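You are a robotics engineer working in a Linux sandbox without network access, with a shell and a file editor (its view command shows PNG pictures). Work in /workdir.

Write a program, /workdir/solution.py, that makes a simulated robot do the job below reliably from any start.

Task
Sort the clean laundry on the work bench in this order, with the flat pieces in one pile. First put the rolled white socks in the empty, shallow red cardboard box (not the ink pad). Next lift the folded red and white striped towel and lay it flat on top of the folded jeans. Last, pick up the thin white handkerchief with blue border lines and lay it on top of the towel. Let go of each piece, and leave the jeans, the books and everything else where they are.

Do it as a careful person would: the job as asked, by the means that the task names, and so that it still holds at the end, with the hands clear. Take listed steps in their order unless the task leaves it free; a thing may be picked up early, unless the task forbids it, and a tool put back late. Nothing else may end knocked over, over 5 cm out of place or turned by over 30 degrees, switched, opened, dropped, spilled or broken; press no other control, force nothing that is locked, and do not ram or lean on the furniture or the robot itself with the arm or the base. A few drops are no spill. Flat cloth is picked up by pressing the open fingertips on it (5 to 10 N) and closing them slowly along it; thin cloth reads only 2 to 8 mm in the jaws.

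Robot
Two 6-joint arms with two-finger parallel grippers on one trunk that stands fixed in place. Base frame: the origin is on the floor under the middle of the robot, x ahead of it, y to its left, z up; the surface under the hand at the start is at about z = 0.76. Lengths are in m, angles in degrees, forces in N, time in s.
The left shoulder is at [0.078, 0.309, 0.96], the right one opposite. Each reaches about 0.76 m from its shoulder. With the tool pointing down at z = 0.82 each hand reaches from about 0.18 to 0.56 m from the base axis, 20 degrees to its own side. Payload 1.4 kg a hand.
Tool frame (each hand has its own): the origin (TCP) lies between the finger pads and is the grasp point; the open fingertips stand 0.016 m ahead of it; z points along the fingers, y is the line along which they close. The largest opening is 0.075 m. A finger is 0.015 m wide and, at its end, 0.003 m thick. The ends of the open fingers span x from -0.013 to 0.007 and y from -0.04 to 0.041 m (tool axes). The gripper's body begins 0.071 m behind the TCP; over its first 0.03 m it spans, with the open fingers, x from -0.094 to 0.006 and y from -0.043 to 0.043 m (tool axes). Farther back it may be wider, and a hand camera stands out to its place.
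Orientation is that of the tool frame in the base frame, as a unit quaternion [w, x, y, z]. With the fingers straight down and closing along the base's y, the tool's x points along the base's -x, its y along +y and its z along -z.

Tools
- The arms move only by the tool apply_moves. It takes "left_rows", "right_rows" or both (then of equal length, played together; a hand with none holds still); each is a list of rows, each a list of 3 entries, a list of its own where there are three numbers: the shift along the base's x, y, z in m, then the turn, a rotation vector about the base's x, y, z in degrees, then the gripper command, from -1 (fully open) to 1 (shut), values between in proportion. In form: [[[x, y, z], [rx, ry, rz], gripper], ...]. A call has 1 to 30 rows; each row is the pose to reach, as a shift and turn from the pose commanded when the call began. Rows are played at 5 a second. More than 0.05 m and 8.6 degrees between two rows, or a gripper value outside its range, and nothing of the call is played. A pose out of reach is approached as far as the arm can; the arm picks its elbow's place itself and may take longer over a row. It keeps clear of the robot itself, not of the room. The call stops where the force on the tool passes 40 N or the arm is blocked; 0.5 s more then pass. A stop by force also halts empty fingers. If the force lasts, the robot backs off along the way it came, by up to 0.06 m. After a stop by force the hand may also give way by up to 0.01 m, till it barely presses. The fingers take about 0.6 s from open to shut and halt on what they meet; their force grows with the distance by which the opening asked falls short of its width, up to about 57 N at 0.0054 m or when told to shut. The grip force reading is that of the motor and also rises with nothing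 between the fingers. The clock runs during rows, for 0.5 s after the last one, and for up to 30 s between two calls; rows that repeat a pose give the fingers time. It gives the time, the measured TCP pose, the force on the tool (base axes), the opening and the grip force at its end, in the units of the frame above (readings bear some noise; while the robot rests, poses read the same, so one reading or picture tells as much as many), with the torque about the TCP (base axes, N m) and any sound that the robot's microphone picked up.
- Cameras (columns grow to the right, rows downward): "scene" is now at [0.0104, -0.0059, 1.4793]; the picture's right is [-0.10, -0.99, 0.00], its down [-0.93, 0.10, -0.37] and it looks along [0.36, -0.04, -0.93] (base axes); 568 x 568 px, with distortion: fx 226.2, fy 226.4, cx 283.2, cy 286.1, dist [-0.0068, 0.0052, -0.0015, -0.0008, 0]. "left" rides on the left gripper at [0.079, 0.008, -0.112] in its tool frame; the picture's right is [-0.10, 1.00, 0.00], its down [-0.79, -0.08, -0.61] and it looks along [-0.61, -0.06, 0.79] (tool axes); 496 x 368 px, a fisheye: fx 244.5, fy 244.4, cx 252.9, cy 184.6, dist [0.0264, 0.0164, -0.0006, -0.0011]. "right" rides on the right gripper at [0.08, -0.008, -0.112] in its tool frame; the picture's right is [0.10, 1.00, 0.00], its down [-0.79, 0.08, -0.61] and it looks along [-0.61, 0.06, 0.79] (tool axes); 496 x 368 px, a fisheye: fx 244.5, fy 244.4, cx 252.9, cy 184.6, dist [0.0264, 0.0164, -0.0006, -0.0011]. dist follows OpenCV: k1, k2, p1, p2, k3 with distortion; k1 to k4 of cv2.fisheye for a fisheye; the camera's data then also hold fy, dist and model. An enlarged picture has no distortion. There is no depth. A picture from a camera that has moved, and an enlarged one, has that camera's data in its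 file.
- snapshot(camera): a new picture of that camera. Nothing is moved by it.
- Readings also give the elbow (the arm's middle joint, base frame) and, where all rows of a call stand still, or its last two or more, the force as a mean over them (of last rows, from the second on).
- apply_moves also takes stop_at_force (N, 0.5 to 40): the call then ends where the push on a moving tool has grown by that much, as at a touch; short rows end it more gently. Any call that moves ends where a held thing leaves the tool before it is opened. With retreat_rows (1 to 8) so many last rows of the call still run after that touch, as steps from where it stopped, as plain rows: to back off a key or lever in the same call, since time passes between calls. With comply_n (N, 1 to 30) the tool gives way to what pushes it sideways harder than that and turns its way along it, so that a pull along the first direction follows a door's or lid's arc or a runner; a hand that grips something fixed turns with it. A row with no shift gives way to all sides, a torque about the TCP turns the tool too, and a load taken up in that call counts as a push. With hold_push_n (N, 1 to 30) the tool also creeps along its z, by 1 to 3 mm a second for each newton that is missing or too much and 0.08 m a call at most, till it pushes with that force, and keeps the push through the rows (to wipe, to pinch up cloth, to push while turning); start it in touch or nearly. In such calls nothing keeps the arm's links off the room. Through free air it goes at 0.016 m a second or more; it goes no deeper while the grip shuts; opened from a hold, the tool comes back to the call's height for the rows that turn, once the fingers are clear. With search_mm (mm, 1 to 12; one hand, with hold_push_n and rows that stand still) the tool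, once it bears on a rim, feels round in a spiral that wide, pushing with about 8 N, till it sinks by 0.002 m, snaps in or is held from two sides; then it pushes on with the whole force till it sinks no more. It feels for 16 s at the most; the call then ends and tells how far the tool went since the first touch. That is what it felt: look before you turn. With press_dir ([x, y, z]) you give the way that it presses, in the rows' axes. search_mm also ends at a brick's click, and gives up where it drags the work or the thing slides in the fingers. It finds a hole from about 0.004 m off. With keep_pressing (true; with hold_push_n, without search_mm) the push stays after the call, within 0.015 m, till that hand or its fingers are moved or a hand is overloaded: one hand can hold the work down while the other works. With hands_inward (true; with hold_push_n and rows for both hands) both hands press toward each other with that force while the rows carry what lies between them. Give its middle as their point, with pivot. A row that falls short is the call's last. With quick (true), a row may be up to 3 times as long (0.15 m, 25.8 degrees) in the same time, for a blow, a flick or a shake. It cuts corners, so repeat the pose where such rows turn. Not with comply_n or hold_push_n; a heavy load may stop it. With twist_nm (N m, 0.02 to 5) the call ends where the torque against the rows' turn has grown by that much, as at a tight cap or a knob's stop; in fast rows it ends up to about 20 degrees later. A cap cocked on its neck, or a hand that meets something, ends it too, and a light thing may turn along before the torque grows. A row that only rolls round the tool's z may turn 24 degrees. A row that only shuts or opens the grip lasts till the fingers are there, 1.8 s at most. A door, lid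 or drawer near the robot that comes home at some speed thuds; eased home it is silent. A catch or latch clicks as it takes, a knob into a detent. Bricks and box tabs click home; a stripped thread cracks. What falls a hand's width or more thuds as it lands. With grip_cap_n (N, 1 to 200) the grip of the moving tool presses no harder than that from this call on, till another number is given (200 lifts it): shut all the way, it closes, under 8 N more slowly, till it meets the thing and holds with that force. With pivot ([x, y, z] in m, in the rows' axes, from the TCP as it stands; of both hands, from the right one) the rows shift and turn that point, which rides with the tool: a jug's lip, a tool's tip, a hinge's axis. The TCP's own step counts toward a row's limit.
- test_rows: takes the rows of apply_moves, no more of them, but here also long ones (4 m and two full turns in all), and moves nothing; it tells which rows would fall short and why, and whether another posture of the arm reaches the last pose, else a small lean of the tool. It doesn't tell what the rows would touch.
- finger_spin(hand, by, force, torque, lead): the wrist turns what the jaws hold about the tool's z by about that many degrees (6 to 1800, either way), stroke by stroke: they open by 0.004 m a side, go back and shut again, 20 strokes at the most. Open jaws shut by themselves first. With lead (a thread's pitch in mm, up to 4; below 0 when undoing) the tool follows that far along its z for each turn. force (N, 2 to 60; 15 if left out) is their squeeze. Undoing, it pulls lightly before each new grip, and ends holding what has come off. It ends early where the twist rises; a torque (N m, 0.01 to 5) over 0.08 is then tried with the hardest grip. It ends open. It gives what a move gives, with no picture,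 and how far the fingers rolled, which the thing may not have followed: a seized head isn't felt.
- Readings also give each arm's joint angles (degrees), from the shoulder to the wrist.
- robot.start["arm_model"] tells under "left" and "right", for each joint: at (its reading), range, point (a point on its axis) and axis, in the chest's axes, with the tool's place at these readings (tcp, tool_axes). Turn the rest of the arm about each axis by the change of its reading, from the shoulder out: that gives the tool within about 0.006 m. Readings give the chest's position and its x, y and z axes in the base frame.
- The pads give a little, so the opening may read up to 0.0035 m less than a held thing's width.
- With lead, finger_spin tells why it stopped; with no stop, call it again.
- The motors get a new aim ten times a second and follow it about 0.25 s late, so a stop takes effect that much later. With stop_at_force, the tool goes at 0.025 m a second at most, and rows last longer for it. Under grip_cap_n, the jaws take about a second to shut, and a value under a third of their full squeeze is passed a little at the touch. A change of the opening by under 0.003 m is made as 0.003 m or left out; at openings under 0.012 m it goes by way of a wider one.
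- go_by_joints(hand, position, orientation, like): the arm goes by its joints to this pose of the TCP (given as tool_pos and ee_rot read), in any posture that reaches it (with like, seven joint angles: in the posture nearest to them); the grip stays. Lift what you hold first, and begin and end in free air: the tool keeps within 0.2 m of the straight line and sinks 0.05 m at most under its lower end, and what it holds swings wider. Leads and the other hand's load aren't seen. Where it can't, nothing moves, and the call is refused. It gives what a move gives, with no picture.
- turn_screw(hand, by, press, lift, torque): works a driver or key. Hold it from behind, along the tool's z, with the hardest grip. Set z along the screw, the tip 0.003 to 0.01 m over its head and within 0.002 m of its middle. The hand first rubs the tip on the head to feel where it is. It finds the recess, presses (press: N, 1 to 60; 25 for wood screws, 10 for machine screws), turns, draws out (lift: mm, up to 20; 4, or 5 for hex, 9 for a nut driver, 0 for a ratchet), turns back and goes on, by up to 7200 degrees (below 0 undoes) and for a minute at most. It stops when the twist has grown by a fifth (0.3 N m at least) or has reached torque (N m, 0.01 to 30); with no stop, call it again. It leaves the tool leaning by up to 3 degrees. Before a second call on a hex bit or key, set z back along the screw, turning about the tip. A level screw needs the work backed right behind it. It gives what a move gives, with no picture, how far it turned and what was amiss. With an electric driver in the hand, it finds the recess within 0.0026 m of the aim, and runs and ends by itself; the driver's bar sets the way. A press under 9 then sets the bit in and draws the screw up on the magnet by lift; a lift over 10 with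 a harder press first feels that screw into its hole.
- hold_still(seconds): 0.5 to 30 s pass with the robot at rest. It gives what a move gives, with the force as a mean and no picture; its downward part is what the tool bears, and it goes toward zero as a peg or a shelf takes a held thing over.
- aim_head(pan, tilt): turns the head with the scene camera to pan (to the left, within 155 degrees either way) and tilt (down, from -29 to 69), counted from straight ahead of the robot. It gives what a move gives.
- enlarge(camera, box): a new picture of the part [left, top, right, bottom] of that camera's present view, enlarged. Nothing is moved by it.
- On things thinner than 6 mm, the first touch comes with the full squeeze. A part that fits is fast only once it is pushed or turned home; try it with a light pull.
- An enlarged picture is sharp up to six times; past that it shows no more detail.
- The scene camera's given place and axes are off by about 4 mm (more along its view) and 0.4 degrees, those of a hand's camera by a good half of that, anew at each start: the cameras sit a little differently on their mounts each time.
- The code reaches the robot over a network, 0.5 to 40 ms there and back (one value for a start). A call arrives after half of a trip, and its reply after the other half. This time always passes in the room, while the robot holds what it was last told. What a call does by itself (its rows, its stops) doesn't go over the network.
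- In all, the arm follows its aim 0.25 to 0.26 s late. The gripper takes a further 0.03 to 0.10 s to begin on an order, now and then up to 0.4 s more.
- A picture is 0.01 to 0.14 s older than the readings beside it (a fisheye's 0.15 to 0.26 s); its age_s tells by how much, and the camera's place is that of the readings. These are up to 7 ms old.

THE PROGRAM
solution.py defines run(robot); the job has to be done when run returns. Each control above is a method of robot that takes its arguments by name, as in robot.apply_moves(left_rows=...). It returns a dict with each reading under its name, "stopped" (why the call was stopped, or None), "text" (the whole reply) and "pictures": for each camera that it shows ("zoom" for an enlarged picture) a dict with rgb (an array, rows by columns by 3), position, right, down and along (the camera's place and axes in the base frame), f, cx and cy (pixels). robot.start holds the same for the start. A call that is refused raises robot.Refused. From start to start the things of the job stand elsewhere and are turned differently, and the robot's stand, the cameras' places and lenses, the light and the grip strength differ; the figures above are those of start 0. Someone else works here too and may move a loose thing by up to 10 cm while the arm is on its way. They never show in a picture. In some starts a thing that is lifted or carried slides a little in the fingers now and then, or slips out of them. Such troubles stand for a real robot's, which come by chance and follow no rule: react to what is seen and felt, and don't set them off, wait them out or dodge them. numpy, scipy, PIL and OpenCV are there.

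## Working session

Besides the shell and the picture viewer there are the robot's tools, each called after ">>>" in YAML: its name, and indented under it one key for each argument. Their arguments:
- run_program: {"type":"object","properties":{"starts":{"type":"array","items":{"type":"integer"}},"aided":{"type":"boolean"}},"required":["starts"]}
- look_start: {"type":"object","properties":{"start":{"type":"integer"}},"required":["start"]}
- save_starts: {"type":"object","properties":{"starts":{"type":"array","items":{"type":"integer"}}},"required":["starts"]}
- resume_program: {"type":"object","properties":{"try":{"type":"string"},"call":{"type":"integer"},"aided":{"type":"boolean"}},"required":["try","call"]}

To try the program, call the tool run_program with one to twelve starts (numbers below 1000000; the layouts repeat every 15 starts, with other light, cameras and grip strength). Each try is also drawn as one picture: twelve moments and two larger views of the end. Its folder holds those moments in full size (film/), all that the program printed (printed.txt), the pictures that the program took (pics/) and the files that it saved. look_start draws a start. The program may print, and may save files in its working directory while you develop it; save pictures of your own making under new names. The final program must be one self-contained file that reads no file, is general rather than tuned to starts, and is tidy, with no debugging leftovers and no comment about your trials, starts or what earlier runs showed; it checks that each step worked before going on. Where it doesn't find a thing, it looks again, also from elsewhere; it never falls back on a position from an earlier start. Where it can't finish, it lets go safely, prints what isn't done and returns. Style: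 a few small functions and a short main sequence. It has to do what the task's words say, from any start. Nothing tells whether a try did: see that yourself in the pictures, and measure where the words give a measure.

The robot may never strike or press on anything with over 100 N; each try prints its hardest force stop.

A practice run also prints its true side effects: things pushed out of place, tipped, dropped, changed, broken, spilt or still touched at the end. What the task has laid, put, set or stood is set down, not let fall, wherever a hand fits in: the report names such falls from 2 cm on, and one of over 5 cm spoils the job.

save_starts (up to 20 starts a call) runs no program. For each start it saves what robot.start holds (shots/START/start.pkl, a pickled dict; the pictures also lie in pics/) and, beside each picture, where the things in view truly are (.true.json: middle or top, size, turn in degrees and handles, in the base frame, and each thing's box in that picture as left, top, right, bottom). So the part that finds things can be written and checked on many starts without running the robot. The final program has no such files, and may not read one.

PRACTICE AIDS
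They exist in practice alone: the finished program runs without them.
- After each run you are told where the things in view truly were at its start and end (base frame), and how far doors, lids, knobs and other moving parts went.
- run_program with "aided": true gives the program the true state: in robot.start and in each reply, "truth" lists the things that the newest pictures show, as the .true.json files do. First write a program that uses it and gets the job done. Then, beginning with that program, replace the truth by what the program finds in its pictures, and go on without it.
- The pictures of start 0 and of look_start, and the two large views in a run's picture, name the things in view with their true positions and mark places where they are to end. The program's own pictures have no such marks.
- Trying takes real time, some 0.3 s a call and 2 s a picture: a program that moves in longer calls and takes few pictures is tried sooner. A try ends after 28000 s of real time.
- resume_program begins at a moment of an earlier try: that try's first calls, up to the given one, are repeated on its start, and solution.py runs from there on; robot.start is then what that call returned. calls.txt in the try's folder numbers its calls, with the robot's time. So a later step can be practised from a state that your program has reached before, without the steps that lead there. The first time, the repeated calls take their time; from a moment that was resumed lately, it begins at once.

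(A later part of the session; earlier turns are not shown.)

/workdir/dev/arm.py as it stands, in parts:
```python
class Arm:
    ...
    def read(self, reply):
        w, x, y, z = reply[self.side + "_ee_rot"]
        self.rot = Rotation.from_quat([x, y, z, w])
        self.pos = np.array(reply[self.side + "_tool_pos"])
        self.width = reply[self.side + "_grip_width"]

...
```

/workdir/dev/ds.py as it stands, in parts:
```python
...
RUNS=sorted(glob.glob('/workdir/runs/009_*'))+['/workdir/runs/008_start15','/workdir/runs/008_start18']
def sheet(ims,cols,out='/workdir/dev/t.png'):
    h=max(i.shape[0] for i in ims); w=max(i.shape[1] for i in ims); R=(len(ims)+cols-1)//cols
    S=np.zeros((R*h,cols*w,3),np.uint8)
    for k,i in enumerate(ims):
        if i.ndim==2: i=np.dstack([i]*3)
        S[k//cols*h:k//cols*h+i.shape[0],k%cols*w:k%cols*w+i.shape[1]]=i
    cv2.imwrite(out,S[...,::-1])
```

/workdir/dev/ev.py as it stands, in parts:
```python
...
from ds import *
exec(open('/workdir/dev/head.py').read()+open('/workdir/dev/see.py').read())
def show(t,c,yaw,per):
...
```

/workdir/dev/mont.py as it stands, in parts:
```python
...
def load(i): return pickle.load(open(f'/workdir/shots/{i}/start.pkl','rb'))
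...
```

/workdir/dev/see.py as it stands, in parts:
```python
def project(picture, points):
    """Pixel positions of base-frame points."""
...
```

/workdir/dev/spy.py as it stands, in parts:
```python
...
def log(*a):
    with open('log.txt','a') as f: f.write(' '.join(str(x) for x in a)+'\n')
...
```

>>> run_program:
  starts: [75,76,77,78,79,80,81,82,83,84,86,88]

```text
start 75: the program ran to its end; ended at 135 s after 102 calls; force stops 0; side effects: none; picture: runs/019_start75/film.png
truly, at the start (base frame, m): rolled socks middle [0.379, 0.4, 0.79], turned -140.0 degrees; red box top [0.373, 0.214, 0.764], turned -162.0 degrees; folded tea towel middle [0.416, -0.457, 0.858], turned -90.0 degrees; folded jeans middle [0.444, -0.179, 0.776], turned 95.0 degrees; handkerchief middle [0.607, 0.167, 0.779], its own corners [[0.481, 0.291, 0.779], [0.485, 0.042, 0.78], [0.733, 0.049, 0.779], [0.73, 0.29, 0.781]], 100% lying open; red card box middle [0.373, 0.214, 0.773], turned -162.0 degrees; book middle [0.426, -0.448, 0.835], turned -90.0 degrees; book middle [0.426, -0.448, 0.805], turned -90.0 degrees; book middle [0.426, -0.448, 0.775], turned -90.0 degrees; iron middle [0.68, 0.408, 0.921], turned -98.0 degrees; iron heat dial middle [0.68, 0.404, 0.909], turned to 0.0 degrees (shut 0.0, open 270.0); table ironing board middle [0.606, 0.268, 0.769], turned -90.0 degrees
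truly, at the end (base frame, m): rolled socks middle [0.371, 0.206, 0.794], turned 111.0 degrees; red box top [0.373, 0.214, 0.764], turned -162.0 degrees; folded tea towel middle [0.458, -0.182, 0.8], turned -92.0 degrees; folded jeans middle [0.444, -0.179, 0.776], turned 95.0 degrees; handkerchief middle [0.464, -0.196, 0.813], its own corners [[0.568, -0.126, 0.792], [0.445, -0.188, 0.808], [0.43, -0.218, 0.808], [0.594, -0.175, 0.792]], 45% lying open; book middle [0.426, -0.448, 0.835], turned -90.0 degrees; book middle [0.426, -0.448, 0.805], turned -90.0 degrees; book middle [0.426, -0.448, 0.775], turned -90.0 degrees; recipe card middle [0.282, -0.669, 0.761], turned -90.0 degrees; recipe card middle [0.387, -0.669, 0.761], turned -90.0 degrees; cassette middle [0.522, -0.598, 0.764], turned -100.0 degrees; right bench drawer middle [0.415, -0.434, 0.645], slid to 0.0 (shut 0.0, open 0.32); red card box middle [0.373, 0.214, 0.773], turned -162.0 degrees
truly, parts that move: iron heat dial turns from 0 (shut) to 270 (open) degrees: 0 at the start, 0 to 0 on the way, 0 at the end; right bench drawer slides from 0 (shut) to 320 (open) mm: 0 at the start, 0 to 0 on the way, 0 at the end; left bench drawer slides from 0 (shut) to 320 (open) mm: 0 at the start, 0 to 0 on the way, 0 at the end; disc player play key slides from 0 (shut) to 2 (open) mm: -0 at the start, -0 to -0 on the way, -0 at the end; disc player skip key slides from 0 (shut) to 2 (open) mm: -0 at the start, -0 to -0 on the way, -0 at the end; disc player open catch slides from 0 (shut) to 6 (open) mm: -0 at the start, -0 to -0 on the way, -0 at the end
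Attempt given up: nothing is in the hand
The laundry is sorted.

start 76: the program ran to its end; ended at 106 s after 75 calls; force stops 0; side effects: none; picture: runs/019_start76/film.png
truly, at the start (base frame, m): rolled socks middle [0.288, 0.479, 0.79], turned 70.0 degrees; red box top [0.278, 0.299, 0.764], turned 99.0 degrees; folded tea towel middle [0.449, -0.309, 0.858], turned -87.0 degrees; folded jeans middle [0.47, 0.002, 0.776], turned -87.0 degrees; handkerchief middle [0.606, 0.325, 0.779], its own corners [[0.474, 0.442, 0.779], [0.491, 0.194, 0.78], [0.739, 0.214, 0.779], [0.723, 0.455, 0.781]], 100% lying open; red card box middle [0.278, 0.299, 0.773], turned 99.0 degrees; book middle [0.458, -0.299, 0.835], turned -87.0 degrees; book middle [0.458, -0.299, 0.805], turned -87.0 degrees; book middle [0.458, -0.299, 0.775], turned -87.0 degrees; left bench drawer middle [0.41, 0.324, 0.645], slid to 0.0 (shut 0.0, open 0.32); table ironing board middle [0.6, 0.426, 0.769], turned -87.0 degrees; right bench drawer middle [0.446, -0.285, 0.645], slid to 0.0 (shut 0.0, open 0.32); iron heat dial middle [0.666, 0.566, 0.909], turned to 0.0 degrees (shut 0.0, open 270.0)
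truly, at the end (base frame, m): rolled socks middle [0.277, 0.294, 0.794], turned 7.0 degrees; folded tea towel middle [0.487, -0.004, 0.8], turned -80.0 degrees; folded jeans middle [0.47, 0.002, 0.776], turned -87.0 degrees; handkerchief middle [0.487, -0.005, 0.81], its own corners [[0.483, 0.145, 0.795], [0.511, -0.003, 0.809], [0.499, -0.043, 0.81], [0.618, 0.036, 0.794]], 59% lying open; recipe card middle [0.327, -0.528, 0.761], turned -87.0 degrees; red card box middle [0.278, 0.299, 0.773], turned 99.0 degrees; recipe card middle [0.431, -0.521, 0.761], turned -87.0 degrees; book middle [0.458, -0.299, 0.835], turned -87.0 degrees; book middle [0.458, -0.299, 0.805], turned -87.0 degrees; book middle [0.458, -0.299, 0.775], turned -87.0 degrees; cassette middle [0.562, -0.443, 0.764], turned -97.0 degrees; cassette middle [0.565, -0.573, 0.764], turned -79.0 degrees
truly, parts that move: left bench drawer slides from 0 (shut) to 320 (open) mm: 0 at the start, 0 to 0 on the way, 0 at the end; right bench drawer slides from 0 (shut) to 320 (open) mm: 0 at the start, 0 to 0 on the way, 0 at the end; iron heat dial turns from 0 (shut) to 270 (open) degrees: 0 at the start, 0 to 0 on the way, 0 at the end; disc player play key slides from 0 (shut) to 2 (open) mm: -0 at the start, -0 to -0 on the way, -0 at the end; disc player open catch slides from 0 (shut) to 6 (open) mm: -0 at the start, -0 to -0 on the way, -0 at the end; disc player skip key slides from 0 (shut) to 2 (open) mm: -0 at the start, -0 to -0 on the way, -0 at the end
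The laundry is sorted.

start 77: the program ran to its end; ended at 102 s after 74 calls; force stops 0; side effects: none; picture: runs/019_start77/film.png
truly, at the start (base frame, m): rolled socks middle [0.428, 0.284, 0.79], turned -115.0 degrees; red box top [0.414, 0.122, 0.764], turned -7.0 degrees; folded tea towel middle [0.494, -0.467, 0.858], turned -91.0 degrees; folded jeans middle [0.533, -0.17, 0.776], turned -96.0 degrees; handkerchief middle [0.705, 0.15, 0.779], its own corners [[0.583, 0.278, 0.779], [0.58, 0.029, 0.78], [0.828, 0.028, 0.779], [0.832, 0.27, 0.781]], 100% lying open; red card box middle [0.414, 0.122, 0.773], turned -7.0 degrees; book middle [0.505, -0.459, 0.835], turned -91.0 degrees; book middle [0.505, -0.459, 0.805], turned -91.0 degrees; book middle [0.505, -0.459, 0.775], turned -91.0 degrees; left bench drawer middle [0.51, 0.166, 0.645], slid to 0.0 (shut 0.0, open 0.32); right bench drawer middle [0.494, -0.444, 0.645], slid to 0.0 (shut 0.0, open 0.32)
truly, at the end (base frame, m): rolled socks middle [0.401, 0.135, 0.794], turned 82.0 degrees; folded tea towel middle [0.548, -0.177, 0.8], turned -111.0 degrees; folded jeans middle [0.532, -0.17, 0.776], turned -96.0 degrees; handkerchief middle [0.549, -0.171, 0.811], its own corners [[0.607, -0.085, 0.792], [0.511, -0.131, 0.808], [0.578, -0.176, 0.808], [0.674, -0.115, 0.792]], 47% lying open; book middle [0.504, -0.459, 0.835], turned -91.0 degrees; recipe card middle [0.354, -0.675, 0.761], turned -91.0 degrees; book middle [0.505, -0.459, 0.805], turned -91.0 degrees; book middle [0.505, -0.459, 0.775], turned -91.0 degrees; recipe card middle [0.459, -0.678, 0.761], turned -91.0 degrees
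truly, parts that move: left bench drawer slides from 0 (shut) to 320 (open) mm: 0 at the start, 0 to 0 on the way, 0 at the end; right bench drawer slides from 0 (shut) to 320 (open) mm: 0 at the start, 0 to 0 on the way, 0 at the end; iron heat dial turns from 0 (shut) to 270 (open) degrees: 0 at the start, 0 to 0 on the way, 0 at the end; disc player play key slides from 0 (shut) to 2 (open) mm: -0 at the start, -0 to -0 on the way, -0 at the end; disc player skip key slides from 0 (shut) to 2 (open) mm: -0 at the start, -0 to -0 on the way, -0 at the end; disc player open catch slides from 0 (shut) to 6 (open) mm: -0 at the start, -0 to -0 on the way, -0 at the end
The laundry is sorted.

start 78: the program ran to its end; ended at 111 s after 73 calls; force stops 0; side effects: none; picture: runs/019_start78/film.png
truly, at the start (base frame, m): rolled socks middle [0.24, 0.423, 0.79], turned 92.0 degrees; red box top [0.367, 0.279, 0.764], turned 5.0 degrees; folded tea towel middle [0.402, -0.286, 0.858], turned -89.0 degrees; folded jeans middle [0.36, -0.016, 0.776], turned -84.0 degrees; handkerchief middle [0.588, 0.34, 0.779], its own corners [[0.461, 0.462, 0.779], [0.467, 0.214, 0.78], [0.715, 0.223, 0.779], [0.71, 0.465, 0.781]], 100% lying open; red card box middle [0.367, 0.279, 0.773], turned 5.0 degrees; book middle [0.412, -0.277, 0.835], turned -89.0 degrees; book middle [0.412, -0.277, 0.805], turned -89.0 degrees; book middle [0.412, -0.277, 0.775], turned -89.0 degrees; left bench drawer middle [0.391, 0.348, 0.645], slid to 0.0 (shut 0.0, open 0.32); table ironing board middle [0.586, 0.441, 0.769], turned -89.0 degrees; right bench drawer middle [0.401, -0.262, 0.645], slid to 0.0 (shut 0.0, open 0.32); sponge middle [0.687, 0.067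, 0.776]
truly, at the end (base frame, m): rolled socks middle [0.357, 0.275, 0.794], turned -86.0 degrees; folded tea towel middle [0.368, -0.033, 0.8], turned -82.0 degrees; folded jeans middle [0.36, -0.016, 0.776], turned -84.0 degrees; handkerchief middle [0.353, -0.047, 0.812], its own corners [[0.328, 0.114, 0.796], [0.374, -0.05, 0.808], [0.351, -0.069, 0.81], [0.487, -0.058, 0.796]], 59% lying open; recipe card middle [0.271, -0.499, 0.761], turned -89.0 degrees; recipe card middle [0.376, -0.498, 0.761], turned -89.0 degrees; book middle [0.413, -0.278, 0.835], turned -89.0 degrees; book middle [0.412, -0.277, 0.805], turned -89.0 degrees; red card box middle [0.367, 0.279, 0.773], turned 5.0 degrees; book middle [0.412, -0.277, 0.775], turned -89.0 degrees; cassette middle [0.507, -0.556, 0.764], turned -81.0 degrees; cassette middle [0.509, -0.425, 0.764], turned -99.0 degrees; eject key middle [0.542, -0.779, 0.905], slid to -0.0 (shut 0.0, open 0.008); fabric mist bottle middle [0.431, -0.85, 1.191], turned -99.0 degrees
truly, parts that move: left bench drawer slides from 0 (shut) to 320 (open) mm: 0 at the start, 0 to 0 on the way, 0 at the end; right bench drawer slides from 0 (shut) to 320 (open) mm: 0 at the start, 0 to 0 on the way, 0 at the end; eject key slides from 0 (shut) to 8 (open) mm: -0 at the start, -0 to -0 on the way, -0 at the end; iron heat dial turns from 0 (shut) to 270 (open) degrees: 0 at the start, 0 to 0 on the way, 0 at the end; disc player play key slides from 0 (shut) to 2 (open) mm: -0 at the start, -0 to -0 on the way, -0 at the end; disc player open catch slides from 0 (shut) to 6 (open) mm: -0 at the start, -0 to -0 on the way, -0 at the end; disc player skip key slides from 0 (shut) to 2 (open) mm: -0 at the start, -0 to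 -0 on the way, -0 at the end
The laundry is sorted.

start 79: the program ran to its end; ended at 113 s after 79 calls; force stops 0; side effects: none; picture: runs/019_start79/film.png
truly, at the start (base frame, m): rolled socks middle [0.382, 0.45, 0.79], turned 91.0 degrees; red box top [0.301, 0.178, 0.764], turned 63.0 degrees; folded tea towel middle [0.366, -0.39, 0.858], turned -95.0 degrees; folded jeans middle [0.432, -0.086, 0.776], turned -95.0 degrees; handkerchief middle [0.613, 0.214, 0.779], its own corners [[0.499, 0.349, 0.779], [0.481, 0.101, 0.78], [0.728, 0.085, 0.779], [0.747, 0.326, 0.781]], 100% lying open; red card box middle [0.301, 0.178, 0.773], turned 63.0 degrees; book middle [0.377, -0.382, 0.835], turned -95.0 degrees; left bench drawer middle [0.419, 0.241, 0.645], slid to 0.0 (shut 0.0, open 0.32); book middle [0.377, -0.382, 0.805], turned -95.0 degrees; book middle [0.377, -0.382, 0.775], turned -95.0 degrees; table ironing board middle [0.622, 0.314, 0.769], turned -95.0 degrees
truly, at the end (base frame, m): rolled socks middle [0.296, 0.181, 0.795], turned -25.0 degrees; folded tea towel middle [0.437, -0.094, 0.8], turned -82.0 degrees; folded jeans middle [0.432, -0.086, 0.776], turned -95.0 degrees; handkerchief middle [0.453, -0.093, 0.813], its own corners [[0.516, 0.021, 0.792], [0.477, -0.082, 0.808], [0.418, -0.088, 0.81], [0.538, -0.074, 0.792]], 42% lying open; recipe card middle [0.213, -0.589, 0.761], turned -95.0 degrees; book middle [0.378, -0.383, 0.835], turned -95.0 degrees; book middle [0.377, -0.382, 0.805], turned -95.0 degrees; recipe card middle [0.318, -0.598, 0.761], turned -95.0 degrees; book middle [0.377, -0.382, 0.775], turned -95.0 degrees; cassette middle [0.458, -0.54, 0.764], turned -105.0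 degrees; cassette middle [0.442, -0.669, 0.764], turned -87.0 degrees; red card box middle [0.301, 0.178, 0.773], turned 63.0 degrees; disc player play key middle [0.589, -0.536, 0.801], slid to -0.0 (shut 0.0, open 0.002); disc player skip key middle [0.587, -0.565, 0.801], slid to -0.0 (shut 0.0, open 0.002); cassette middle [0.532, -0.672, 0.764], turned -100.0 degrees
truly, parts that move: left bench drawer slides from 0 (shut) to 320 (open) mm: 0 at the start, 0 to 0 on the way, 0 at the end; right bench drawer slides from 0 (shut) to 320 (open) mm: 0 at the start, 0 to 0 on the way, 0 at the end; disc player play key slides from 0 (shut) to 2 (open) mm: -0 at the start, -0 to -0 on the way, -0 at the end; disc player skip key slides from 0 (shut) to 2 (open) mm: -0 at the start, -0 to -0 on the way, -0 at the end; iron heat dial turns from 0 (shut) to 270 (open) degrees: 0 at the start, 0 to 0 on the way, 0 at the end; disc player open catch slides from 0 (shut) to 6 (open) mm: -0 at the start, -0 to -0 on the way, -0 at the end
The laundry is sorted.

start 80: the program ran to its end; ended at 113 s after 78 calls; force stops 0; side effects: none; picture: runs/019_start80/film.png
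truly, at the start (base frame, m): rolled socks middle [0.298, 0.478, 0.79], turned 61.0 degrees; red box top [0.346, 0.26, 0.764], turned 2.0 degrees; folded tea towel middle [0.424, -0.3, 0.858], turned -86.0 degrees; folded jeans middle [0.398, -0.029, 0.776], turned -88.0 degrees; handkerchief middle [0.572, 0.336, 0.779], its own corners [[0.438, 0.451, 0.779], [0.459, 0.203, 0.78], [0.706, 0.227, 0.779], [0.686, 0.468, 0.781]], 100% lying open; book middle [0.434, -0.29, 0.835], turned -86.0 degrees; book middle [0.434, -0.29, 0.805], turned -86.0 degrees; red card box middle [0.346, 0.26, 0.773], turned 2.0 degrees; book middle [0.434, -0.29, 0.775], turned -86.0 degrees; table ironing board middle [0.564, 0.437, 0.769], turned -86.0 degrees; left bench drawer middle [0.375, 0.332, 0.645], slid to 0.0 (shut 0.0, open 0.32); iron heat dial middle [0.628, 0.578, 0.909], turned to 0.0 degrees (shut 0.0, open 270.0); iron middle [0.628, 0.581, 0.921], turned -94.0 degrees; right bench drawer middle [0.422, -0.276, 0.645], slid to 0.0 (shut 0.0, open 0.32)
truly, at the end (base frame, m): rolled socks middle [0.337, 0.262, 0.794], turned -86.0 degrees; folded tea towel middle [0.406, -0.038, 0.8], turned -78.0 degrees; folded jeans middle [0.398, -0.029, 0.776], turned -88.0 degrees; handkerchief middle [0.401, -0.042, 0.813], its own corners [[0.459, 0.082, 0.792], [0.372, -0.008, 0.808], [0.383, -0.056, 0.808], [0.525, -0.014, 0.792]], 51% lying open; recipe card middle [0.306, -0.521, 0.761], turned -86.0 degrees; recipe card middle [0.41, -0.513, 0.761], turned -86.0 degrees; book middle [0.434, -0.29, 0.835], turned -86.0 degrees; book middle [0.434, -0.29, 0.805], turned -86.0 degrees; red card box middle [0.346, 0.261, 0.773], turned 2.0 degrees; book middle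 [0.434, -0.29, 0.775], turned -86.0 degrees; cassette middle [0.54, -0.433, 0.764], turned -96.0 degrees; cassette middle [0.545, -0.563, 0.764], turned -78.0 degrees; iron heat dial middle [0.628, 0.578, 0.909], turned to 0.0 degrees (shut 0.0, open 270.0); table ironing board middle [0.564, 0.437, 0.769], turned -86.0 degrees; iron middle [0.628, 0.581, 0.921], turned -94.0 degrees
truly, parts that move: left bench drawer slides from 0 (shut) to 320 (open) mm: 0 at the start, 0 to 0 on the way, 0 at the end; iron heat dial turns from 0 (shut) to 270 (open) degrees: 0 at the start, 0 to 0 on the way, 0 at the end; right bench drawer slides from 0 (shut) to 320 (open) mm: 0 at the start, 0 to 0 on the way, 0 at the end; disc player play key slides from 0 (shut) to 2 (open) mm: -0 at the start, -0 to -0 on the way, -0 at the end; disc player open catch slides from 0 (shut) to 6 (open) mm: -0 at the start, -0 to -0 on the way, -0 at the end; disc player skip key slides from 0 (shut) to 2 (open) mm: -0 at the start, -0 to -0 on the way, -0 at the end
The laundry is sorted.

start 81: the program ran to its end; ended at 104 s after 73 calls; force stops 0; side effects: none; picture: runs/019_start81/film.png
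truly, at the start (base frame, m): rolled socks middle [0.38, 0.308, 0.79], turned 157.0 degrees; red box top [0.385, 0.149, 0.764], turned -92.0 degrees; folded tea towel middle [0.414, -0.401, 0.858], turned -92.0 degrees; folded jeans middle [0.375, -0.135, 0.776], turned -96.0 degrees; handkerchief middle [0.633, 0.214, 0.779], its own corners [[0.513, 0.343, 0.779], [0.506, 0.095, 0.78], [0.754, 0.09, 0.779], [0.762, 0.332, 0.781]], 100% lying open; red card box middle [0.385, 0.149, 0.773], turned -92.0 degrees; book middle [0.424, -0.392, 0.835], turned -92.0 degrees; book middle [0.424, -0.392, 0.805], turned -92.0 degrees; book middle [0.424, -0.392, 0.775], turned -92.0 degrees; left bench drawer middle [0.437, 0.232, 0.645], slid to 0.0 (shut 0.0, open 0.32); right bench drawer middle [0.414, -0.377, 0.645], slid to 0.0 (shut 0.0, open 0.32); table ironing board middle [0.636, 0.315, 0.769], turned -92.0 degrees
truly, at the end (base frame, m): rolled socks middle [0.367, 0.153, 0.794], turned 177.0 degrees; folded tea towel middle [0.388, -0.146, 0.8], turned -98.0 degrees; folded jeans middle [0.375, -0.135, 0.776], turned -96.0 degrees; handkerchief middle [0.393, -0.137, 0.815], its own corners [[0.429, -0.004, 0.792], [0.392, -0.122, 0.812], [0.429, -0.22, 0.808], [0.521, -0.111, 0.795]], 47% lying open; recipe card middle [0.271, -0.607, 0.761], turned -92.0 degrees; book middle [0.424, -0.393, 0.835], turned -92.0 degrees; book middle [0.424, -0.393, 0.805], turned -92.0 degrees; recipe card middle [0.376, -0.611, 0.761], turned -92.0 degrees; book middle [0.424, -0.392, 0.775], turned -92.0 degrees; cassette middle [0.513, -0.546, 0.764], turned -102.0 degrees; cassette middle [0.504, -0.676, 0.764], turned -84.0 degrees; right bench drawer middle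 [0.414, -0.377, 0.645], slid to 0.0 (shut 0.0, open 0.32)
truly, parts that move: left bench drawer slides from 0 (shut) to 320 (open) mm: 0 at the start, 0 to 0 on the way, 0 at the end; right bench drawer slides from 0 (shut) to 320 (open) mm: 0 at the start, 0 to 0 on the way, 0 at the end; iron heat dial turns from 0 (shut) to 270 (open) degrees: 0 at the start, 0 to 0 on the way, 0 at the end; disc player play key slides from 0 (shut) to 2 (open) mm: -0 at the start, -0 to -0 on the way, -0 at the end; disc player open catch slides from 0 (shut) to 6 (open) mm: -0 at the start, -0 to -0 on the way, -0 at the end; disc player skip key slides from 0 (shut) to 2 (open) mm: -0 at the start, -0 to -0 on the way, -0 at the end
The laundry is sorted.

start 82: the program ran to its end; ended at 113 s after 82 calls; force stops 0; side effects: none; picture: runs/019_start82/film.png
truly, at the start (base frame, m): rolled socks middle [0.319, 0.375, 0.79], turned 75.0 degrees; red box top [0.365, 0.226, 0.764], turned -178.0 degrees; folded tea towel middle [0.438, -0.336, 0.858], turned -88.0 degrees; folded jeans middle [0.447, -0.058, 0.776], turned -87.0 degrees; handkerchief middle [0.607, 0.294, 0.779], its own corners [[0.477, 0.413, 0.779], [0.49, 0.165, 0.78], [0.737, 0.181, 0.779], [0.726, 0.422, 0.781]], 100% lying open; red card box middle [0.365, 0.226, 0.773], turned -178.0 degrees; book middle [0.447, -0.327, 0.835], turned -88.0 degrees; book middle [0.447, -0.327, 0.805], turned -88.0 degrees; book middle [0.447, -0.327, 0.775], turned -88.0 degrees; left bench drawer middle [0.41, 0.297, 0.645], slid to 0.0 (shut 0.0, open 0.32); right bench drawer middle [0.436, -0.313, 0.645], slid to 0.0 (shut 0.0, open 0.32)
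truly, at the end (base frame, m): rolled socks middle [0.363, 0.218, 0.794], turned -86.0 degrees; folded tea towel middle [0.455, -0.072, 0.8], turned -75.0 degrees; folded jeans middle [0.447, -0.058, 0.776], turned -87.0 degrees; handkerchief middle [0.449, -0.078, 0.811], its own corners [[0.448, 0.074, 0.792], [0.47, -0.089, 0.808], [0.473, -0.123, 0.808], [0.594, -0.087, 0.802]], 53% lying open; recipe card middle [0.312, -0.553, 0.761], turned -88.0 degrees; recipe card middle [0.417, -0.549, 0.761], turned -88.0 degrees; book middle [0.448, -0.327, 0.835], turned -88.0 degrees; book middle [0.448, -0.327, 0.805], turned -88.0 degrees; book middle [0.447, -0.327, 0.775], turned -88.0 degrees; red card box middle [0.366, 0.226, 0.773], turned -178.0 degrees; cassette middle [0.549, -0.473, 0.764], turned -98.0 degrees; cassette middle [0.549, -0.603, 0.764], turned -80.0 degrees
truly, parts that move: left bench drawer slides from 0 (shut) to 320 (open) mm: 0 at the start, 0 to 0 on the way, 0 at the end; right bench drawer slides from 0 (shut) to 320 (open) mm: 0 at the start, 0 to 0 on the way, 0 at the end; iron heat dial turns from 0 (shut) to 270 (open) degrees: 0 at the start, 0 to 0 on the way, 0 at the end; disc player play key slides from 0 (shut) to 2 (open) mm: -0 at the start, -0 to -0 on the way, -0 at the end; disc player open catch slides from 0 (shut) to 6 (open) mm: -0 at the start, -0 to -0 on the way, -0 at the end; disc player skip key slides from 0 (shut) to 2 (open) mm: -0 at the start, -0 to -0 on the way, -0 at the end
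The laundry is sorted.

start 83: the program ran to its end; ended at 100 s after 71 calls; force stops 0; side effects: none; picture: runs/019_start83/film.png
truly, at the start (base frame, m): rolled socks middle [0.307, 0.33, 0.79], turned -13.0 degrees; red box top [0.279, 0.196, 0.764], turned -101.0 degrees; folded tea towel middle [0.386, -0.39, 0.858], turned -90.0 degrees; folded jeans middle [0.416, -0.101, 0.776], turned 86.0 degrees; handkerchief middle [0.585, 0.231, 0.779], its own corners [[0.461, 0.356, 0.779], [0.462, 0.108, 0.78], [0.71, 0.111, 0.779], [0.71, 0.353, 0.781]], 100% lying open; red card box middle [0.279, 0.196, 0.773], turned -101.0 degrees; book middle [0.396, -0.382, 0.835], turned -90.0 degrees; book middle [0.396, -0.382, 0.805], turned -90.0 degrees; book middle [0.396, -0.382, 0.775], turned -90.0 degrees; table ironing board middle [0.586, 0.332, 0.769], turned -90.0 degrees; rubber stamp middle [0.647, -0.293, 0.799], turned -90.0 degrees; sponge middle [0.678, -0.044, 0.776]
truly, at the end (base frame, m): rolled socks middle [0.268, 0.204, 0.794], turned -11.0 degrees; folded tea towel middle [0.422, -0.107, 0.8], turned -82.0 degrees; folded jeans middle [0.416, -0.101, 0.776], turned 86.0 degrees; handkerchief middle [0.417, -0.101, 0.811], its own corners [[0.465, 0.026, 0.795], [0.413, -0.063, 0.808], [0.423, -0.116, 0.808], [0.551, -0.097, 0.792]], 56% lying open; book middle [0.397, -0.382, 0.835], turned -91.0 degrees; recipe card middle [0.25, -0.601, 0.761], turned -90.0 degrees; book middle [0.396, -0.382, 0.805], turned -90.0 degrees; recipe card middle [0.355, -0.602, 0.761], turned -90.0 degrees; book middle [0.396, -0.382, 0.775], turned -90.0 degrees; cassette middle [0.49, -0.532, 0.764], turned -100.0 degrees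; red card box middle [0.279, 0.196, 0.773], turned -101.0 degrees; cassette middle [0.484, -0.662, 0.764], turned -82.0 degrees
truly, parts that move: iron heat dial turns from 0 (shut) to 270 (open) degrees: 0 at the start, 0 to 0 on the way, 0 at the end; disc player play key slides from 0 (shut) to 2 (open) mm: -0 at the start, -0 to -0 on the way, -0 at the end; disc player open catch slides from 0 (shut) to 6 (open) mm: -0 at the start, -0 to -0 on the way, -0 at the end; disc player skip key slides from 0 (shut) to 2 (open) mm: -0 at the start, -0 to -0 on the way, -0 at the end
The laundry is sorted.

start 84: the program ran to its end; ended at 100 s after 80 calls; force stops 0; side effects: none; picture: runs/019_start84/film.png
truly, at the start (base frame, m): rolled socks middle [0.4, 0.228, 0.79], turned 64.0 degrees; red box top [0.313, 0.054, 0.764], turned 94.0 degrees; folded tea towel middle [0.39, -0.519, 0.858], turned -96.0 degrees; folded jeans middle [0.461, -0.216, 0.776], turned -96.0 degrees; handkerchief middle [0.647, 0.082, 0.779], its own corners [[0.535, 0.218, 0.779], [0.512, -0.03, 0.78], [0.76, -0.049, 0.779], [0.782, 0.191, 0.781]], 100% lying open; red card box middle [0.313, 0.054, 0.773], turned 94.0 degrees; book middle [0.401, -0.511, 0.835], turned -96.0 degrees; book middle [0.401, -0.511, 0.805], turned -96.0 degrees; book middle [0.401, -0.511, 0.775], turned -96.0 degrees; right bench drawer middle [0.392, -0.495, 0.645], slid to 0.0 (shut 0.0, open 0.32); left bench drawer middle [0.453, 0.112, 0.645], slid to 0.0 (shut 0.0, open 0.32); rubber stamp middle [0.659, -0.447, 0.799], turned -96.0 degrees
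truly, at the end (base frame, m): rolled socks middle [0.302, 0.041, 0.794], turned 6.0 degrees; folded tea towel middle [0.471, -0.225, 0.8], turned -94.0 degrees; folded jeans middle [0.461, -0.216, 0.776], turned -96.0 degrees; handkerchief middle [0.443, -0.244, 0.813], its own corners [[0.493, -0.107, 0.802], [0.443, -0.212, 0.808], [0.409, -0.257, 0.811], [0.559, -0.234, 0.801]], 45% lying open; book middle [0.401, -0.511, 0.835], turned -96.0 degrees; book middle [0.401, -0.511, 0.805], turned -96.0 degrees; book middle [0.401, -0.511, 0.775], turned -96.0 degrees; recipe card middle [0.235, -0.715, 0.761], turned -96.0 degrees; recipe card middle [0.339, -0.726, 0.761], turned -96.0 degrees; cassette middle [0.48, -0.67, 0.764], turned -106.0 degrees; right bench drawer middle [0.392, -0.495, 0.645], slid to 0.0 (shut 0.0, open 0.32)
truly, parts that move: right bench drawer slides from 0 (shut) to 320 (open) mm: 0 at the start, 0 to 0 on the way, 0 at the end; left bench drawer slides from 0 (shut) to 320 (open) mm: 0 at the start, 0 to 0 on the way, 0 at the end; iron heat dial turns from 0 (shut) to 270 (open) degrees: 0 at the start, 0 to 0 on the way, 0 at the end; disc player play key slides from 0 (shut) to 2 (open) mm: -0 at the start, -0 to -0 on the way, -0 at the end; disc player skip key slides from 0 (shut) to 2 (open) mm: -0 at the start, -0 to -0 on the way, -0 at the end; disc player open catch slides from 0 (shut) to 6 (open) mm: -0 at the start, -0 to -0 on the way, -0 at the end
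The laundry is sorted.

start 86: the program ran to its end; ended at 101 s after 74 calls; force stops 0; side effects: none; picture: runs/019_start86/film.png
truly, at the start (base frame, m): rolled socks middle [0.396, 0.263, 0.79], turned -132.0 degrees; red box top [0.397, 0.12, 0.764], turned -98.0 degrees; folded tea towel middle [0.413, -0.429, 0.858], turned -95.0 degrees; folded jeans middle [0.481, -0.125, 0.776], turned -95.0 degrees; handkerchief middle [0.663, 0.174, 0.779], its own corners [[0.55, 0.309, 0.779], [0.53, 0.062, 0.78], [0.778, 0.045, 0.779], [0.798, 0.285, 0.781]], 100% lying open; red card box middle [0.397, 0.12, 0.773], turned -98.0 degrees; book middle [0.424, -0.421, 0.835], turned -95.0 degrees; book middle [0.424, -0.421, 0.805], turned -95.0 degrees; book middle [0.424, -0.421, 0.775], turned -95.0 degrees; left bench drawer middle [0.469, 0.203, 0.645], slid to 0.0 (shut 0.0, open 0.32); table ironing board middle [0.672, 0.275, 0.769], turned -95.0 degrees
truly, at the end (base frame, m): rolled socks middle [0.387, 0.134, 0.795], turned 175.0 degrees; red box top [0.397, 0.12, 0.764], turned -98.0 degrees; folded tea towel middle [0.483, -0.118, 0.8], turned -83.0 degrees; folded jeans middle [0.481, -0.124, 0.776], turned -95.0 degrees; handkerchief middle [0.478, -0.085, 0.813], its own corners [[0.473, 0.03, 0.761], [0.462, -0.069, 0.808], [0.557, -0.142, 0.808], [0.567, -0.014, 0.794]], 43% lying open; recipe card middle [0.26, -0.627, 0.761], turned -95.0 degrees; book middle [0.425, -0.422, 0.835], turned -95.0 degrees; book middle [0.424, -0.421, 0.805], turned -95.0 degrees; recipe card middle [0.365, -0.636, 0.761], turned -95.0 degrees; book middle [0.424, -0.421, 0.775], turned -95.0 degrees; cassette middle [0.505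, -0.579, 0.764], turned -105.0 degrees; cassette middle [0.489, -0.708, 0.764], turned -87.0 degrees; right bench drawer middle [0.415, -0.405, 0.645], slid to 0.0 (shut 0.0, open 0.32)
truly, parts that move: left bench drawer slides from 0 (shut) to 320 (open) mm: 0 at the start, 0 to 0 on the way, 0 at the end; right bench drawer slides from 0 (shut) to 320 (open) mm: 0 at the start, 0 to 0 on the way, 0 at the end; iron heat dial turns from 0 (shut) to 270 (open) degrees: 0 at the start, 0 to 0 on the way, 0 at the end; disc player play key slides from 0 (shut) to 2 (open) mm: -0 at the start, -0 to -0 on the way, -0 at the end; disc player open catch slides from 0 (shut) to 6 (open) mm: -0 at the start, -0 to -0 on the way, -0 at the end; disc player skip key slides from 0 (shut) to 2 (open) mm: -0 at the start, -0 to -0 on the way, -0 at the end
The laundry is sorted.

start 88: the program ran to its end; ended at 107 s after 74 calls; force stops 0; side effects: none; picture: runs/019_start88/film.png
truly, at the start (base frame, m): rolled socks middle [0.329, 0.309, 0.79], turned -138.0 degrees; red box top [0.333, 0.138, 0.764], turned -101.0 degrees; folded tea towel middle [0.362, -0.402, 0.858], turned -95.0 degrees; folded jeans middle [0.399, -0.102, 0.776], turned -92.0 degrees; handkerchief middle [0.612, 0.201, 0.779], its own corners [[0.499, 0.336, 0.779], [0.48, 0.088, 0.78], [0.727, 0.071, 0.779], [0.747, 0.311, 0.781]], 100% lying open; book middle [0.373, -0.395, 0.835], turned -95.0 degrees; red card box middle [0.333, 0.138, 0.773], turned -101.0 degrees; book middle [0.373, -0.395, 0.805], turned -95.0 degrees; book middle [0.373, -0.395, 0.775], turned -95.0 degrees; right bench drawer middle [0.364, -0.379, 0.645], slid to 0.0 (shut 0.0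, open 0.32); rubber stamp middle [0.63, -0.327, 0.799], turned -95.0 degrees; left bench drawer middle [0.418, 0.229, 0.645], slid to 0.0 (shut 0.0, open 0.32); cassette middle [0.454, -0.553, 0.764], turned -105.0 degrees; sponge middle [0.682, -0.081, 0.776]; recipe card middle [0.313, -0.61, 0.761], turned -95.0 degrees; recipe card middle [0.209, -0.601, 0.761], turned -95.0 degrees
truly, at the end (base frame, m): rolled socks middle [0.329, 0.148, 0.795], turned 165.0 degrees; red box top [0.333, 0.138, 0.764], turned -101.0 degrees; folded tea towel middle [0.408, -0.117, 0.8], turned -92.0 degrees; folded jeans middle [0.399, -0.102, 0.776], turned -92.0 degrees; handkerchief middle [0.425, -0.099, 0.81], its own corners [[0.457, 0.038, 0.797], [0.446, -0.071, 0.808], [0.472, -0.153, 0.815], [0.549, -0.094, 0.796]], 48% lying open; book middle [0.374, -0.395, 0.835], turned -95.0 degrees; book middle [0.373, -0.395, 0.805], turned -95.0 degrees; recipe card middle [0.209, -0.601, 0.761], turned -95.0 degrees; recipe card middle [0.313, -0.61, 0.761], turned -95.0 degrees; book middle [0.373, -0.395, 0.775], turned -95.0 degrees; cassette middle [0.454, -0.553, 0.764], turned -105.0 degrees; cassette middle [0.438, -0.682, 0.764], turned -87.0 degrees; disc player play key middle [0.585, -0.549, 0.801], slid to -0.0 (shut 0.0, open 0.002); disc player skip key middle [0.582, -0.578, 0.801], slid to -0.0 (shut 0.0, open 0.002); cassette middle [0.528, -0.685, 0.764], turned -100.0 degrees; disc player open catch middle [0.61, -0.556, 0.807], slid to -0.0 (shut 0.0, open 0.006)
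truly, parts that move: right bench drawer slides from 0 (shut) to 320 (open) mm: 0 at the start, 0 to 0 on the way, 0 at the end; left bench drawer slides from 0 (shut) to 320 (open) mm: 0 at the start, 0 to 0 on the way, 0 at the end; disc player play key slides from 0 (shut) to 2 (open) mm: -0 at the start, -0 to -0 on the way, -0 at the end; disc player skip key slides from 0 (shut) to 2 (open) mm: -0 at the start, -0 to -0 on the way, -0 at the end; iron heat dial turns from 0 (shut) to 270 (open) degrees: 0 at the start, 0 to 0 on the way, 0 at the end; disc player open catch slides from 0 (shut) to 6 (open) mm: -0 at the start, -0 to -0 on the way, -0 at the end
The laundry is sorted.
```

View /workdir/runs/019_start86/film.png

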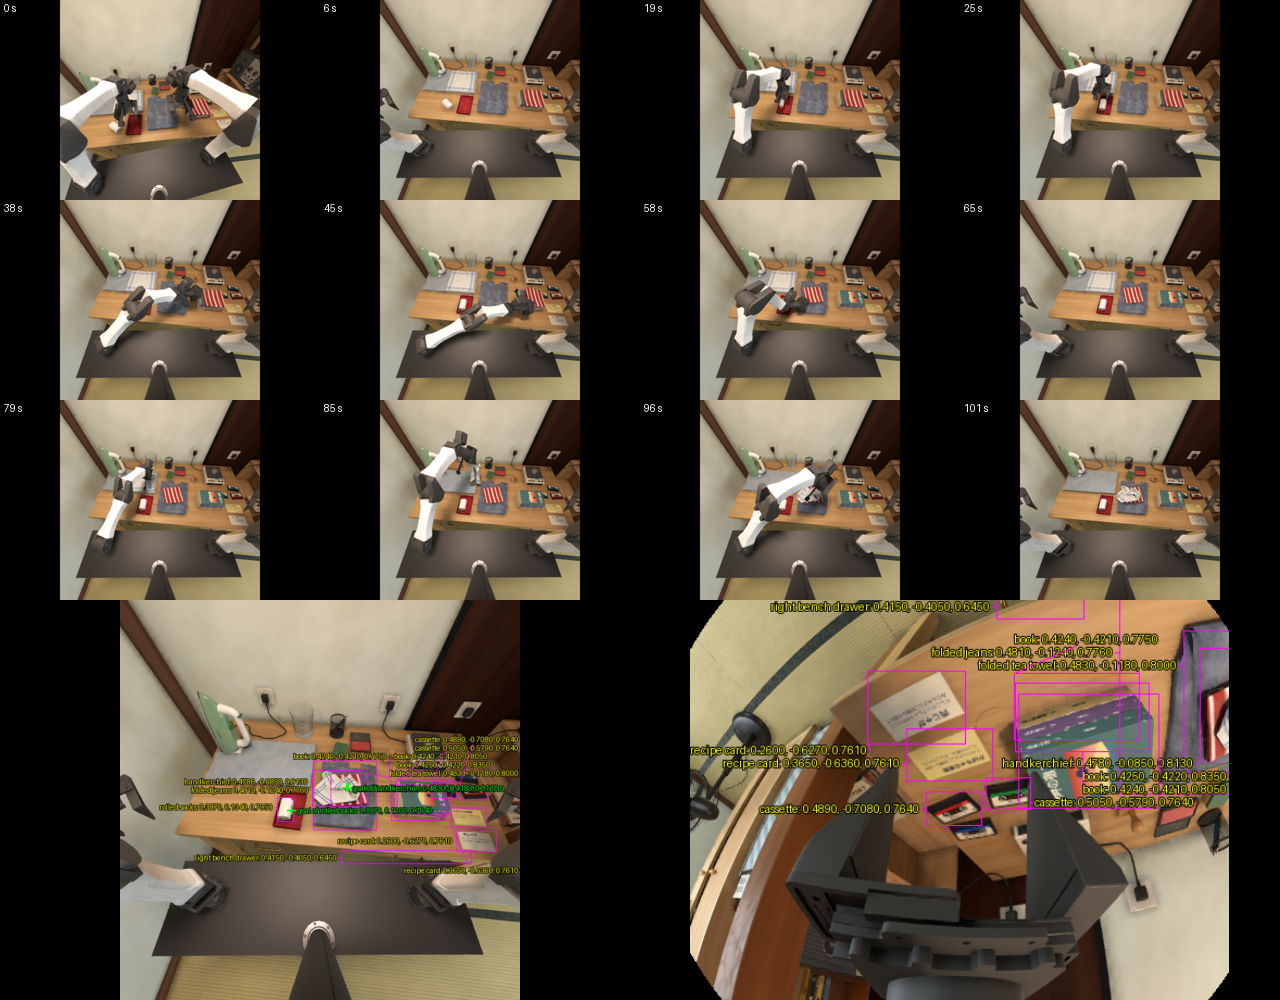

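```bash
cd /workdir/runs; grep -v "pic " 019_start86/log.txt | cut -c1-150 | tail -22; echo; grep -n "w=0.0 \|w=0.000\|!" 019_start75/log.txt | cut -c1-160 | head -5; grep -h "!" 019_*/log.txt | cut -c1-120 | sort | uniq -c; cat > ../dev/ends.py <<'E'
import sys,glob,pickle,re,cv2,numpy as np
exec(open('/workdir/dev/head.py').read()); exec(open('/workdir/dev/see.py').read())
out=[]
for d in sys.argv[1:]:
    fs=sorted(glob.glob(d+'/*_zoom_*.png'),key=lambda f:int(f.split('/')[-1].split('_')[0]))[-2:]
    l=[x for x in open(d+'/log.txt') if 'find_jeans (' in x][-1]
    c=np.array([float(x) for x in re.findall(r'-?\d+\.\d*',l)[:3]])
    g=np.arange(.2,-.2,-.0014); P=np.dstack(np.meshgrid(g,g,0.)); P=P[...,[1,0,2]]+[c[0],c[1],.805]
    im=np.zeros(P.shape,np.uint8)
    for f in fs:
        p=pickle.load(open(f[:-3]+'pkl','rb')); s=cv2.remap(cv2.imread(f),project(p,P).astype(np.float32),None,cv2.INTER_NEAREST)
        im=np.where(im.sum(-1,keepdims=True)==0,s,im)
    im=np.ascontiguousarray(im); cv2.putText(im,d[-8:],(3,14),0,.5,(0,255,255),1); out.append(im)
while len(out)%6: out.append(out[0]*0)
cv2.imwrite('/workdir/dev/t.png',np.vstack([np.hstack(out[i:i+6]) for i in range(0,len(out),6)]))
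E
python3 ../dev/ends.py 019_*
```

```text
t=60.8 l n=11 d=[0.    0.    0.161] g=0.0 -> [ 0.388 -0.043  0.962] F[-1.1, 1.6, -1.9] w=0.0378 q[48, 13, 0, 105, 15, 88, -36]
t=64.9 l n=18 d=[-0.168  0.543  0.058] g=-1.0 -> [0.219 0.497 1.026] F[-2.5, -4.0, -4.0] w=0.075 q[-50, -5, 0, 98, 74, 86, -15]
    find_towel (array([ 0.476, -0.114,  0.8  ]), 7, 0.161, 0.156)
    find_jeans (array([ 0.473, -0.121,  0.792]), 172, 0.341, 0.255)
    find_hankie (array([0.64 , 0.172, 0.809]), 175, 0.247, 0.242)
    find_hankie (array([0.669, 0.18 , 0.778]), 175, 0.258, 0.253)
t=71.3 l n=17 d=[ 0.433 -0.383 -0.095] g=-1.0 -> [0.653 0.115 0.935] F[-13.3, 5.9, -2.7] w=0.075 q[19, 53, 0, 45, 36, 100, 11]
t=72.9 l n=4 d=[-0.    -0.001 -0.108] g=-1.0 -> [0.652 0.115 0.829] F[-15.7, 6.8, 0.0] w=0.075 q[20, 66, 0, 41, 35, 104, 8]
t=74.5 l n=5 d=[ 0.     0.    -0.024] g=-1.0 -> [0.656 0.113 0.814] F[-1.1, -0.1, 3.9] w=0.075 q[20, 68, 0, 42, 32, 104, 8]
t=75.6 l n=3 d=[ 0.     0.    -0.015] g=-1.0 -> [0.661 0.11  0.812] F[-0.7, 0.7, 5.5] w=0.0747 q[20, 68, 0, 43, 29, 104, 8]
t=79.3 l n=10 d=[0. 0. 0.] g=1.0 -> [0.664 0.109 0.809] F[-7.2, 2.5, 2.9] w=0.0015 q[20, 68, 0, 43, 28, 104, 8]
t=80.7 l n=4 d=[-0.011  0.005  0.061] g=1.0 -> [0.639 0.12  0.835] F[-0.7, 0.5, -3.0] w=0.0015 q[19, 61, 0, 49, 33, 99, 9]
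t=83.2 l n=10 d=[-0.018 -0.036  0.174] g=1.0 -> [0.625 0.085 1.012] F[-0.9, 1.7, -2.6] w=0.0015 q[23, 46, 0, 42, 42, 103, 12]
t=84.9 l n=6 d=[-0.    -0.048  0.008] g=1.0 -> [0.622 0.036 1.032] F[-14.1, 4.3, -5.9] w=0.0015 q[20, 45, 0, 44, 35, 70, -13]
t=87.1 l n=8 d=[-0.052 -0.058 -0.1  ] g=1.0 -> [ 0.571 -0.021  0.931] F[-14.2, 7.7, -4.1] w=0.0015 q[30, 53, 0, 44, 42, 80, -11]
t=89.0 l n=7 d=[-0.063 -0.066 -0.067] g=1.0 -> [ 0.508 -0.086  0.865] F[-1.2, 1.1, 0.0] w=0.0015 q[40, 58, 0, 47, 41, 87, -3]
t=91.1 l n=8 d=[-0.093 -0.093 -0.026] g=1.0 -> [ 0.419 -0.18   0.843] F[3.1, -2.3, 2.0] w=0.0015 q[54, 61, 0, 45, 39, 95, 7]
t=93.7 l n=5 d=[0. 0. 0.] g=-1.0 -> [ 0.417 -0.182  0.842] F[0.0, 0.0, 1.6] w=0.0747 q[54, 62, 0, 44, 40, 95, 8]
t=95.5 l n=6 d=[-0.002  0.004  0.116] g=-1.0 -> [ 0.414 -0.177  0.941] F[0.4, -0.1, -1.1] w=0.0747 q[54, 49, 0, 50, 40, 96, 7]
t=96.4 l n=2 d=[-0.012  0.016  0.039] g=-1.0 -> [ 0.403 -0.162  0.983] F[7.9, -10.4, 3.0] w=0.0747 q[54, 43, 0, 50, 45, 96, 7]
t=100.1 l n=16 d=[-0.183  0.662  0.037] g=-1.0 -> [0.216 0.501 1.024] F[-2.6, -4.4, -4.1] w=0.0747 q[-51, -4, 0, 98, 74, 86, -16]
    find_hankie (array([ 0.476, -0.08 ,  0.809]), 77, 0.201, 0.176)

27:    ! left hand out of reach, approached as far as the arm can: row 10 (row 10: joint 4 at its end (1 is at the shoulder); short by 0.004 m and 1.0 degrees)
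29:    ! left hand out of reach, approached as far as the arm can: row 1 (row 1: joint 4 at its end (1 is at the shoulder); short by 0.011 m and 4.0 degrees)
36:    ! left hand out of reach, approached as far as the arm can: row 2 (row 2: joint 4 at its end (1 is at the shoulder); short by 0.007 m and 1.0 degrees)
38:    ! left hand out of reach, approached as far as the arm can: row 1 (row 1: joint 4 at its end (1 is at the shoulder); short by 0.023 m and 4.0 degrees)
39:t=27.1 l n=6 d=[0. 0. 0.] g=1.0 -> [0.481 0.536 0.836] F[-0.4, -0.7, 1.1] w=0.0006 q[-28, 75, 0, 16, 87, 89, -13]
      3     ! left hand out of reach, approached as far as the arm can: row 1 (row 1: joint 4 at its end (1 is at the shoulder);
      1     ! left hand out of reach, approached as far as the arm can: row 1 (row 1: the arm can't take that pose from this pos
      1     ! left hand out of reach, approached as far as the arm can: row 10 (row 10: joint 4 at its end (1 is at the shoulder
      1     ! left hand out of reach, approached as far as the arm can: row 2 (row 2: joint 4 at its end (1 is at the shoulder);
      1     ! left hand out of reach, approached as far as the arm can: row 7 (row 7: joint 6 at its end (1 is at the shoulder);
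      1     ! right hand out of reach, approached as far as the arm can: row 1 (row 1: the arm can't take that pose from this po
      1     ! right hand out of reach, approached as far as the arm can: row 6 (row 6: joint 3 at its end (1 is at the shoulder)
      1     ! stopped in row 1 (left hand): the held thing left the tool; the commanded pose is now the measured one
```

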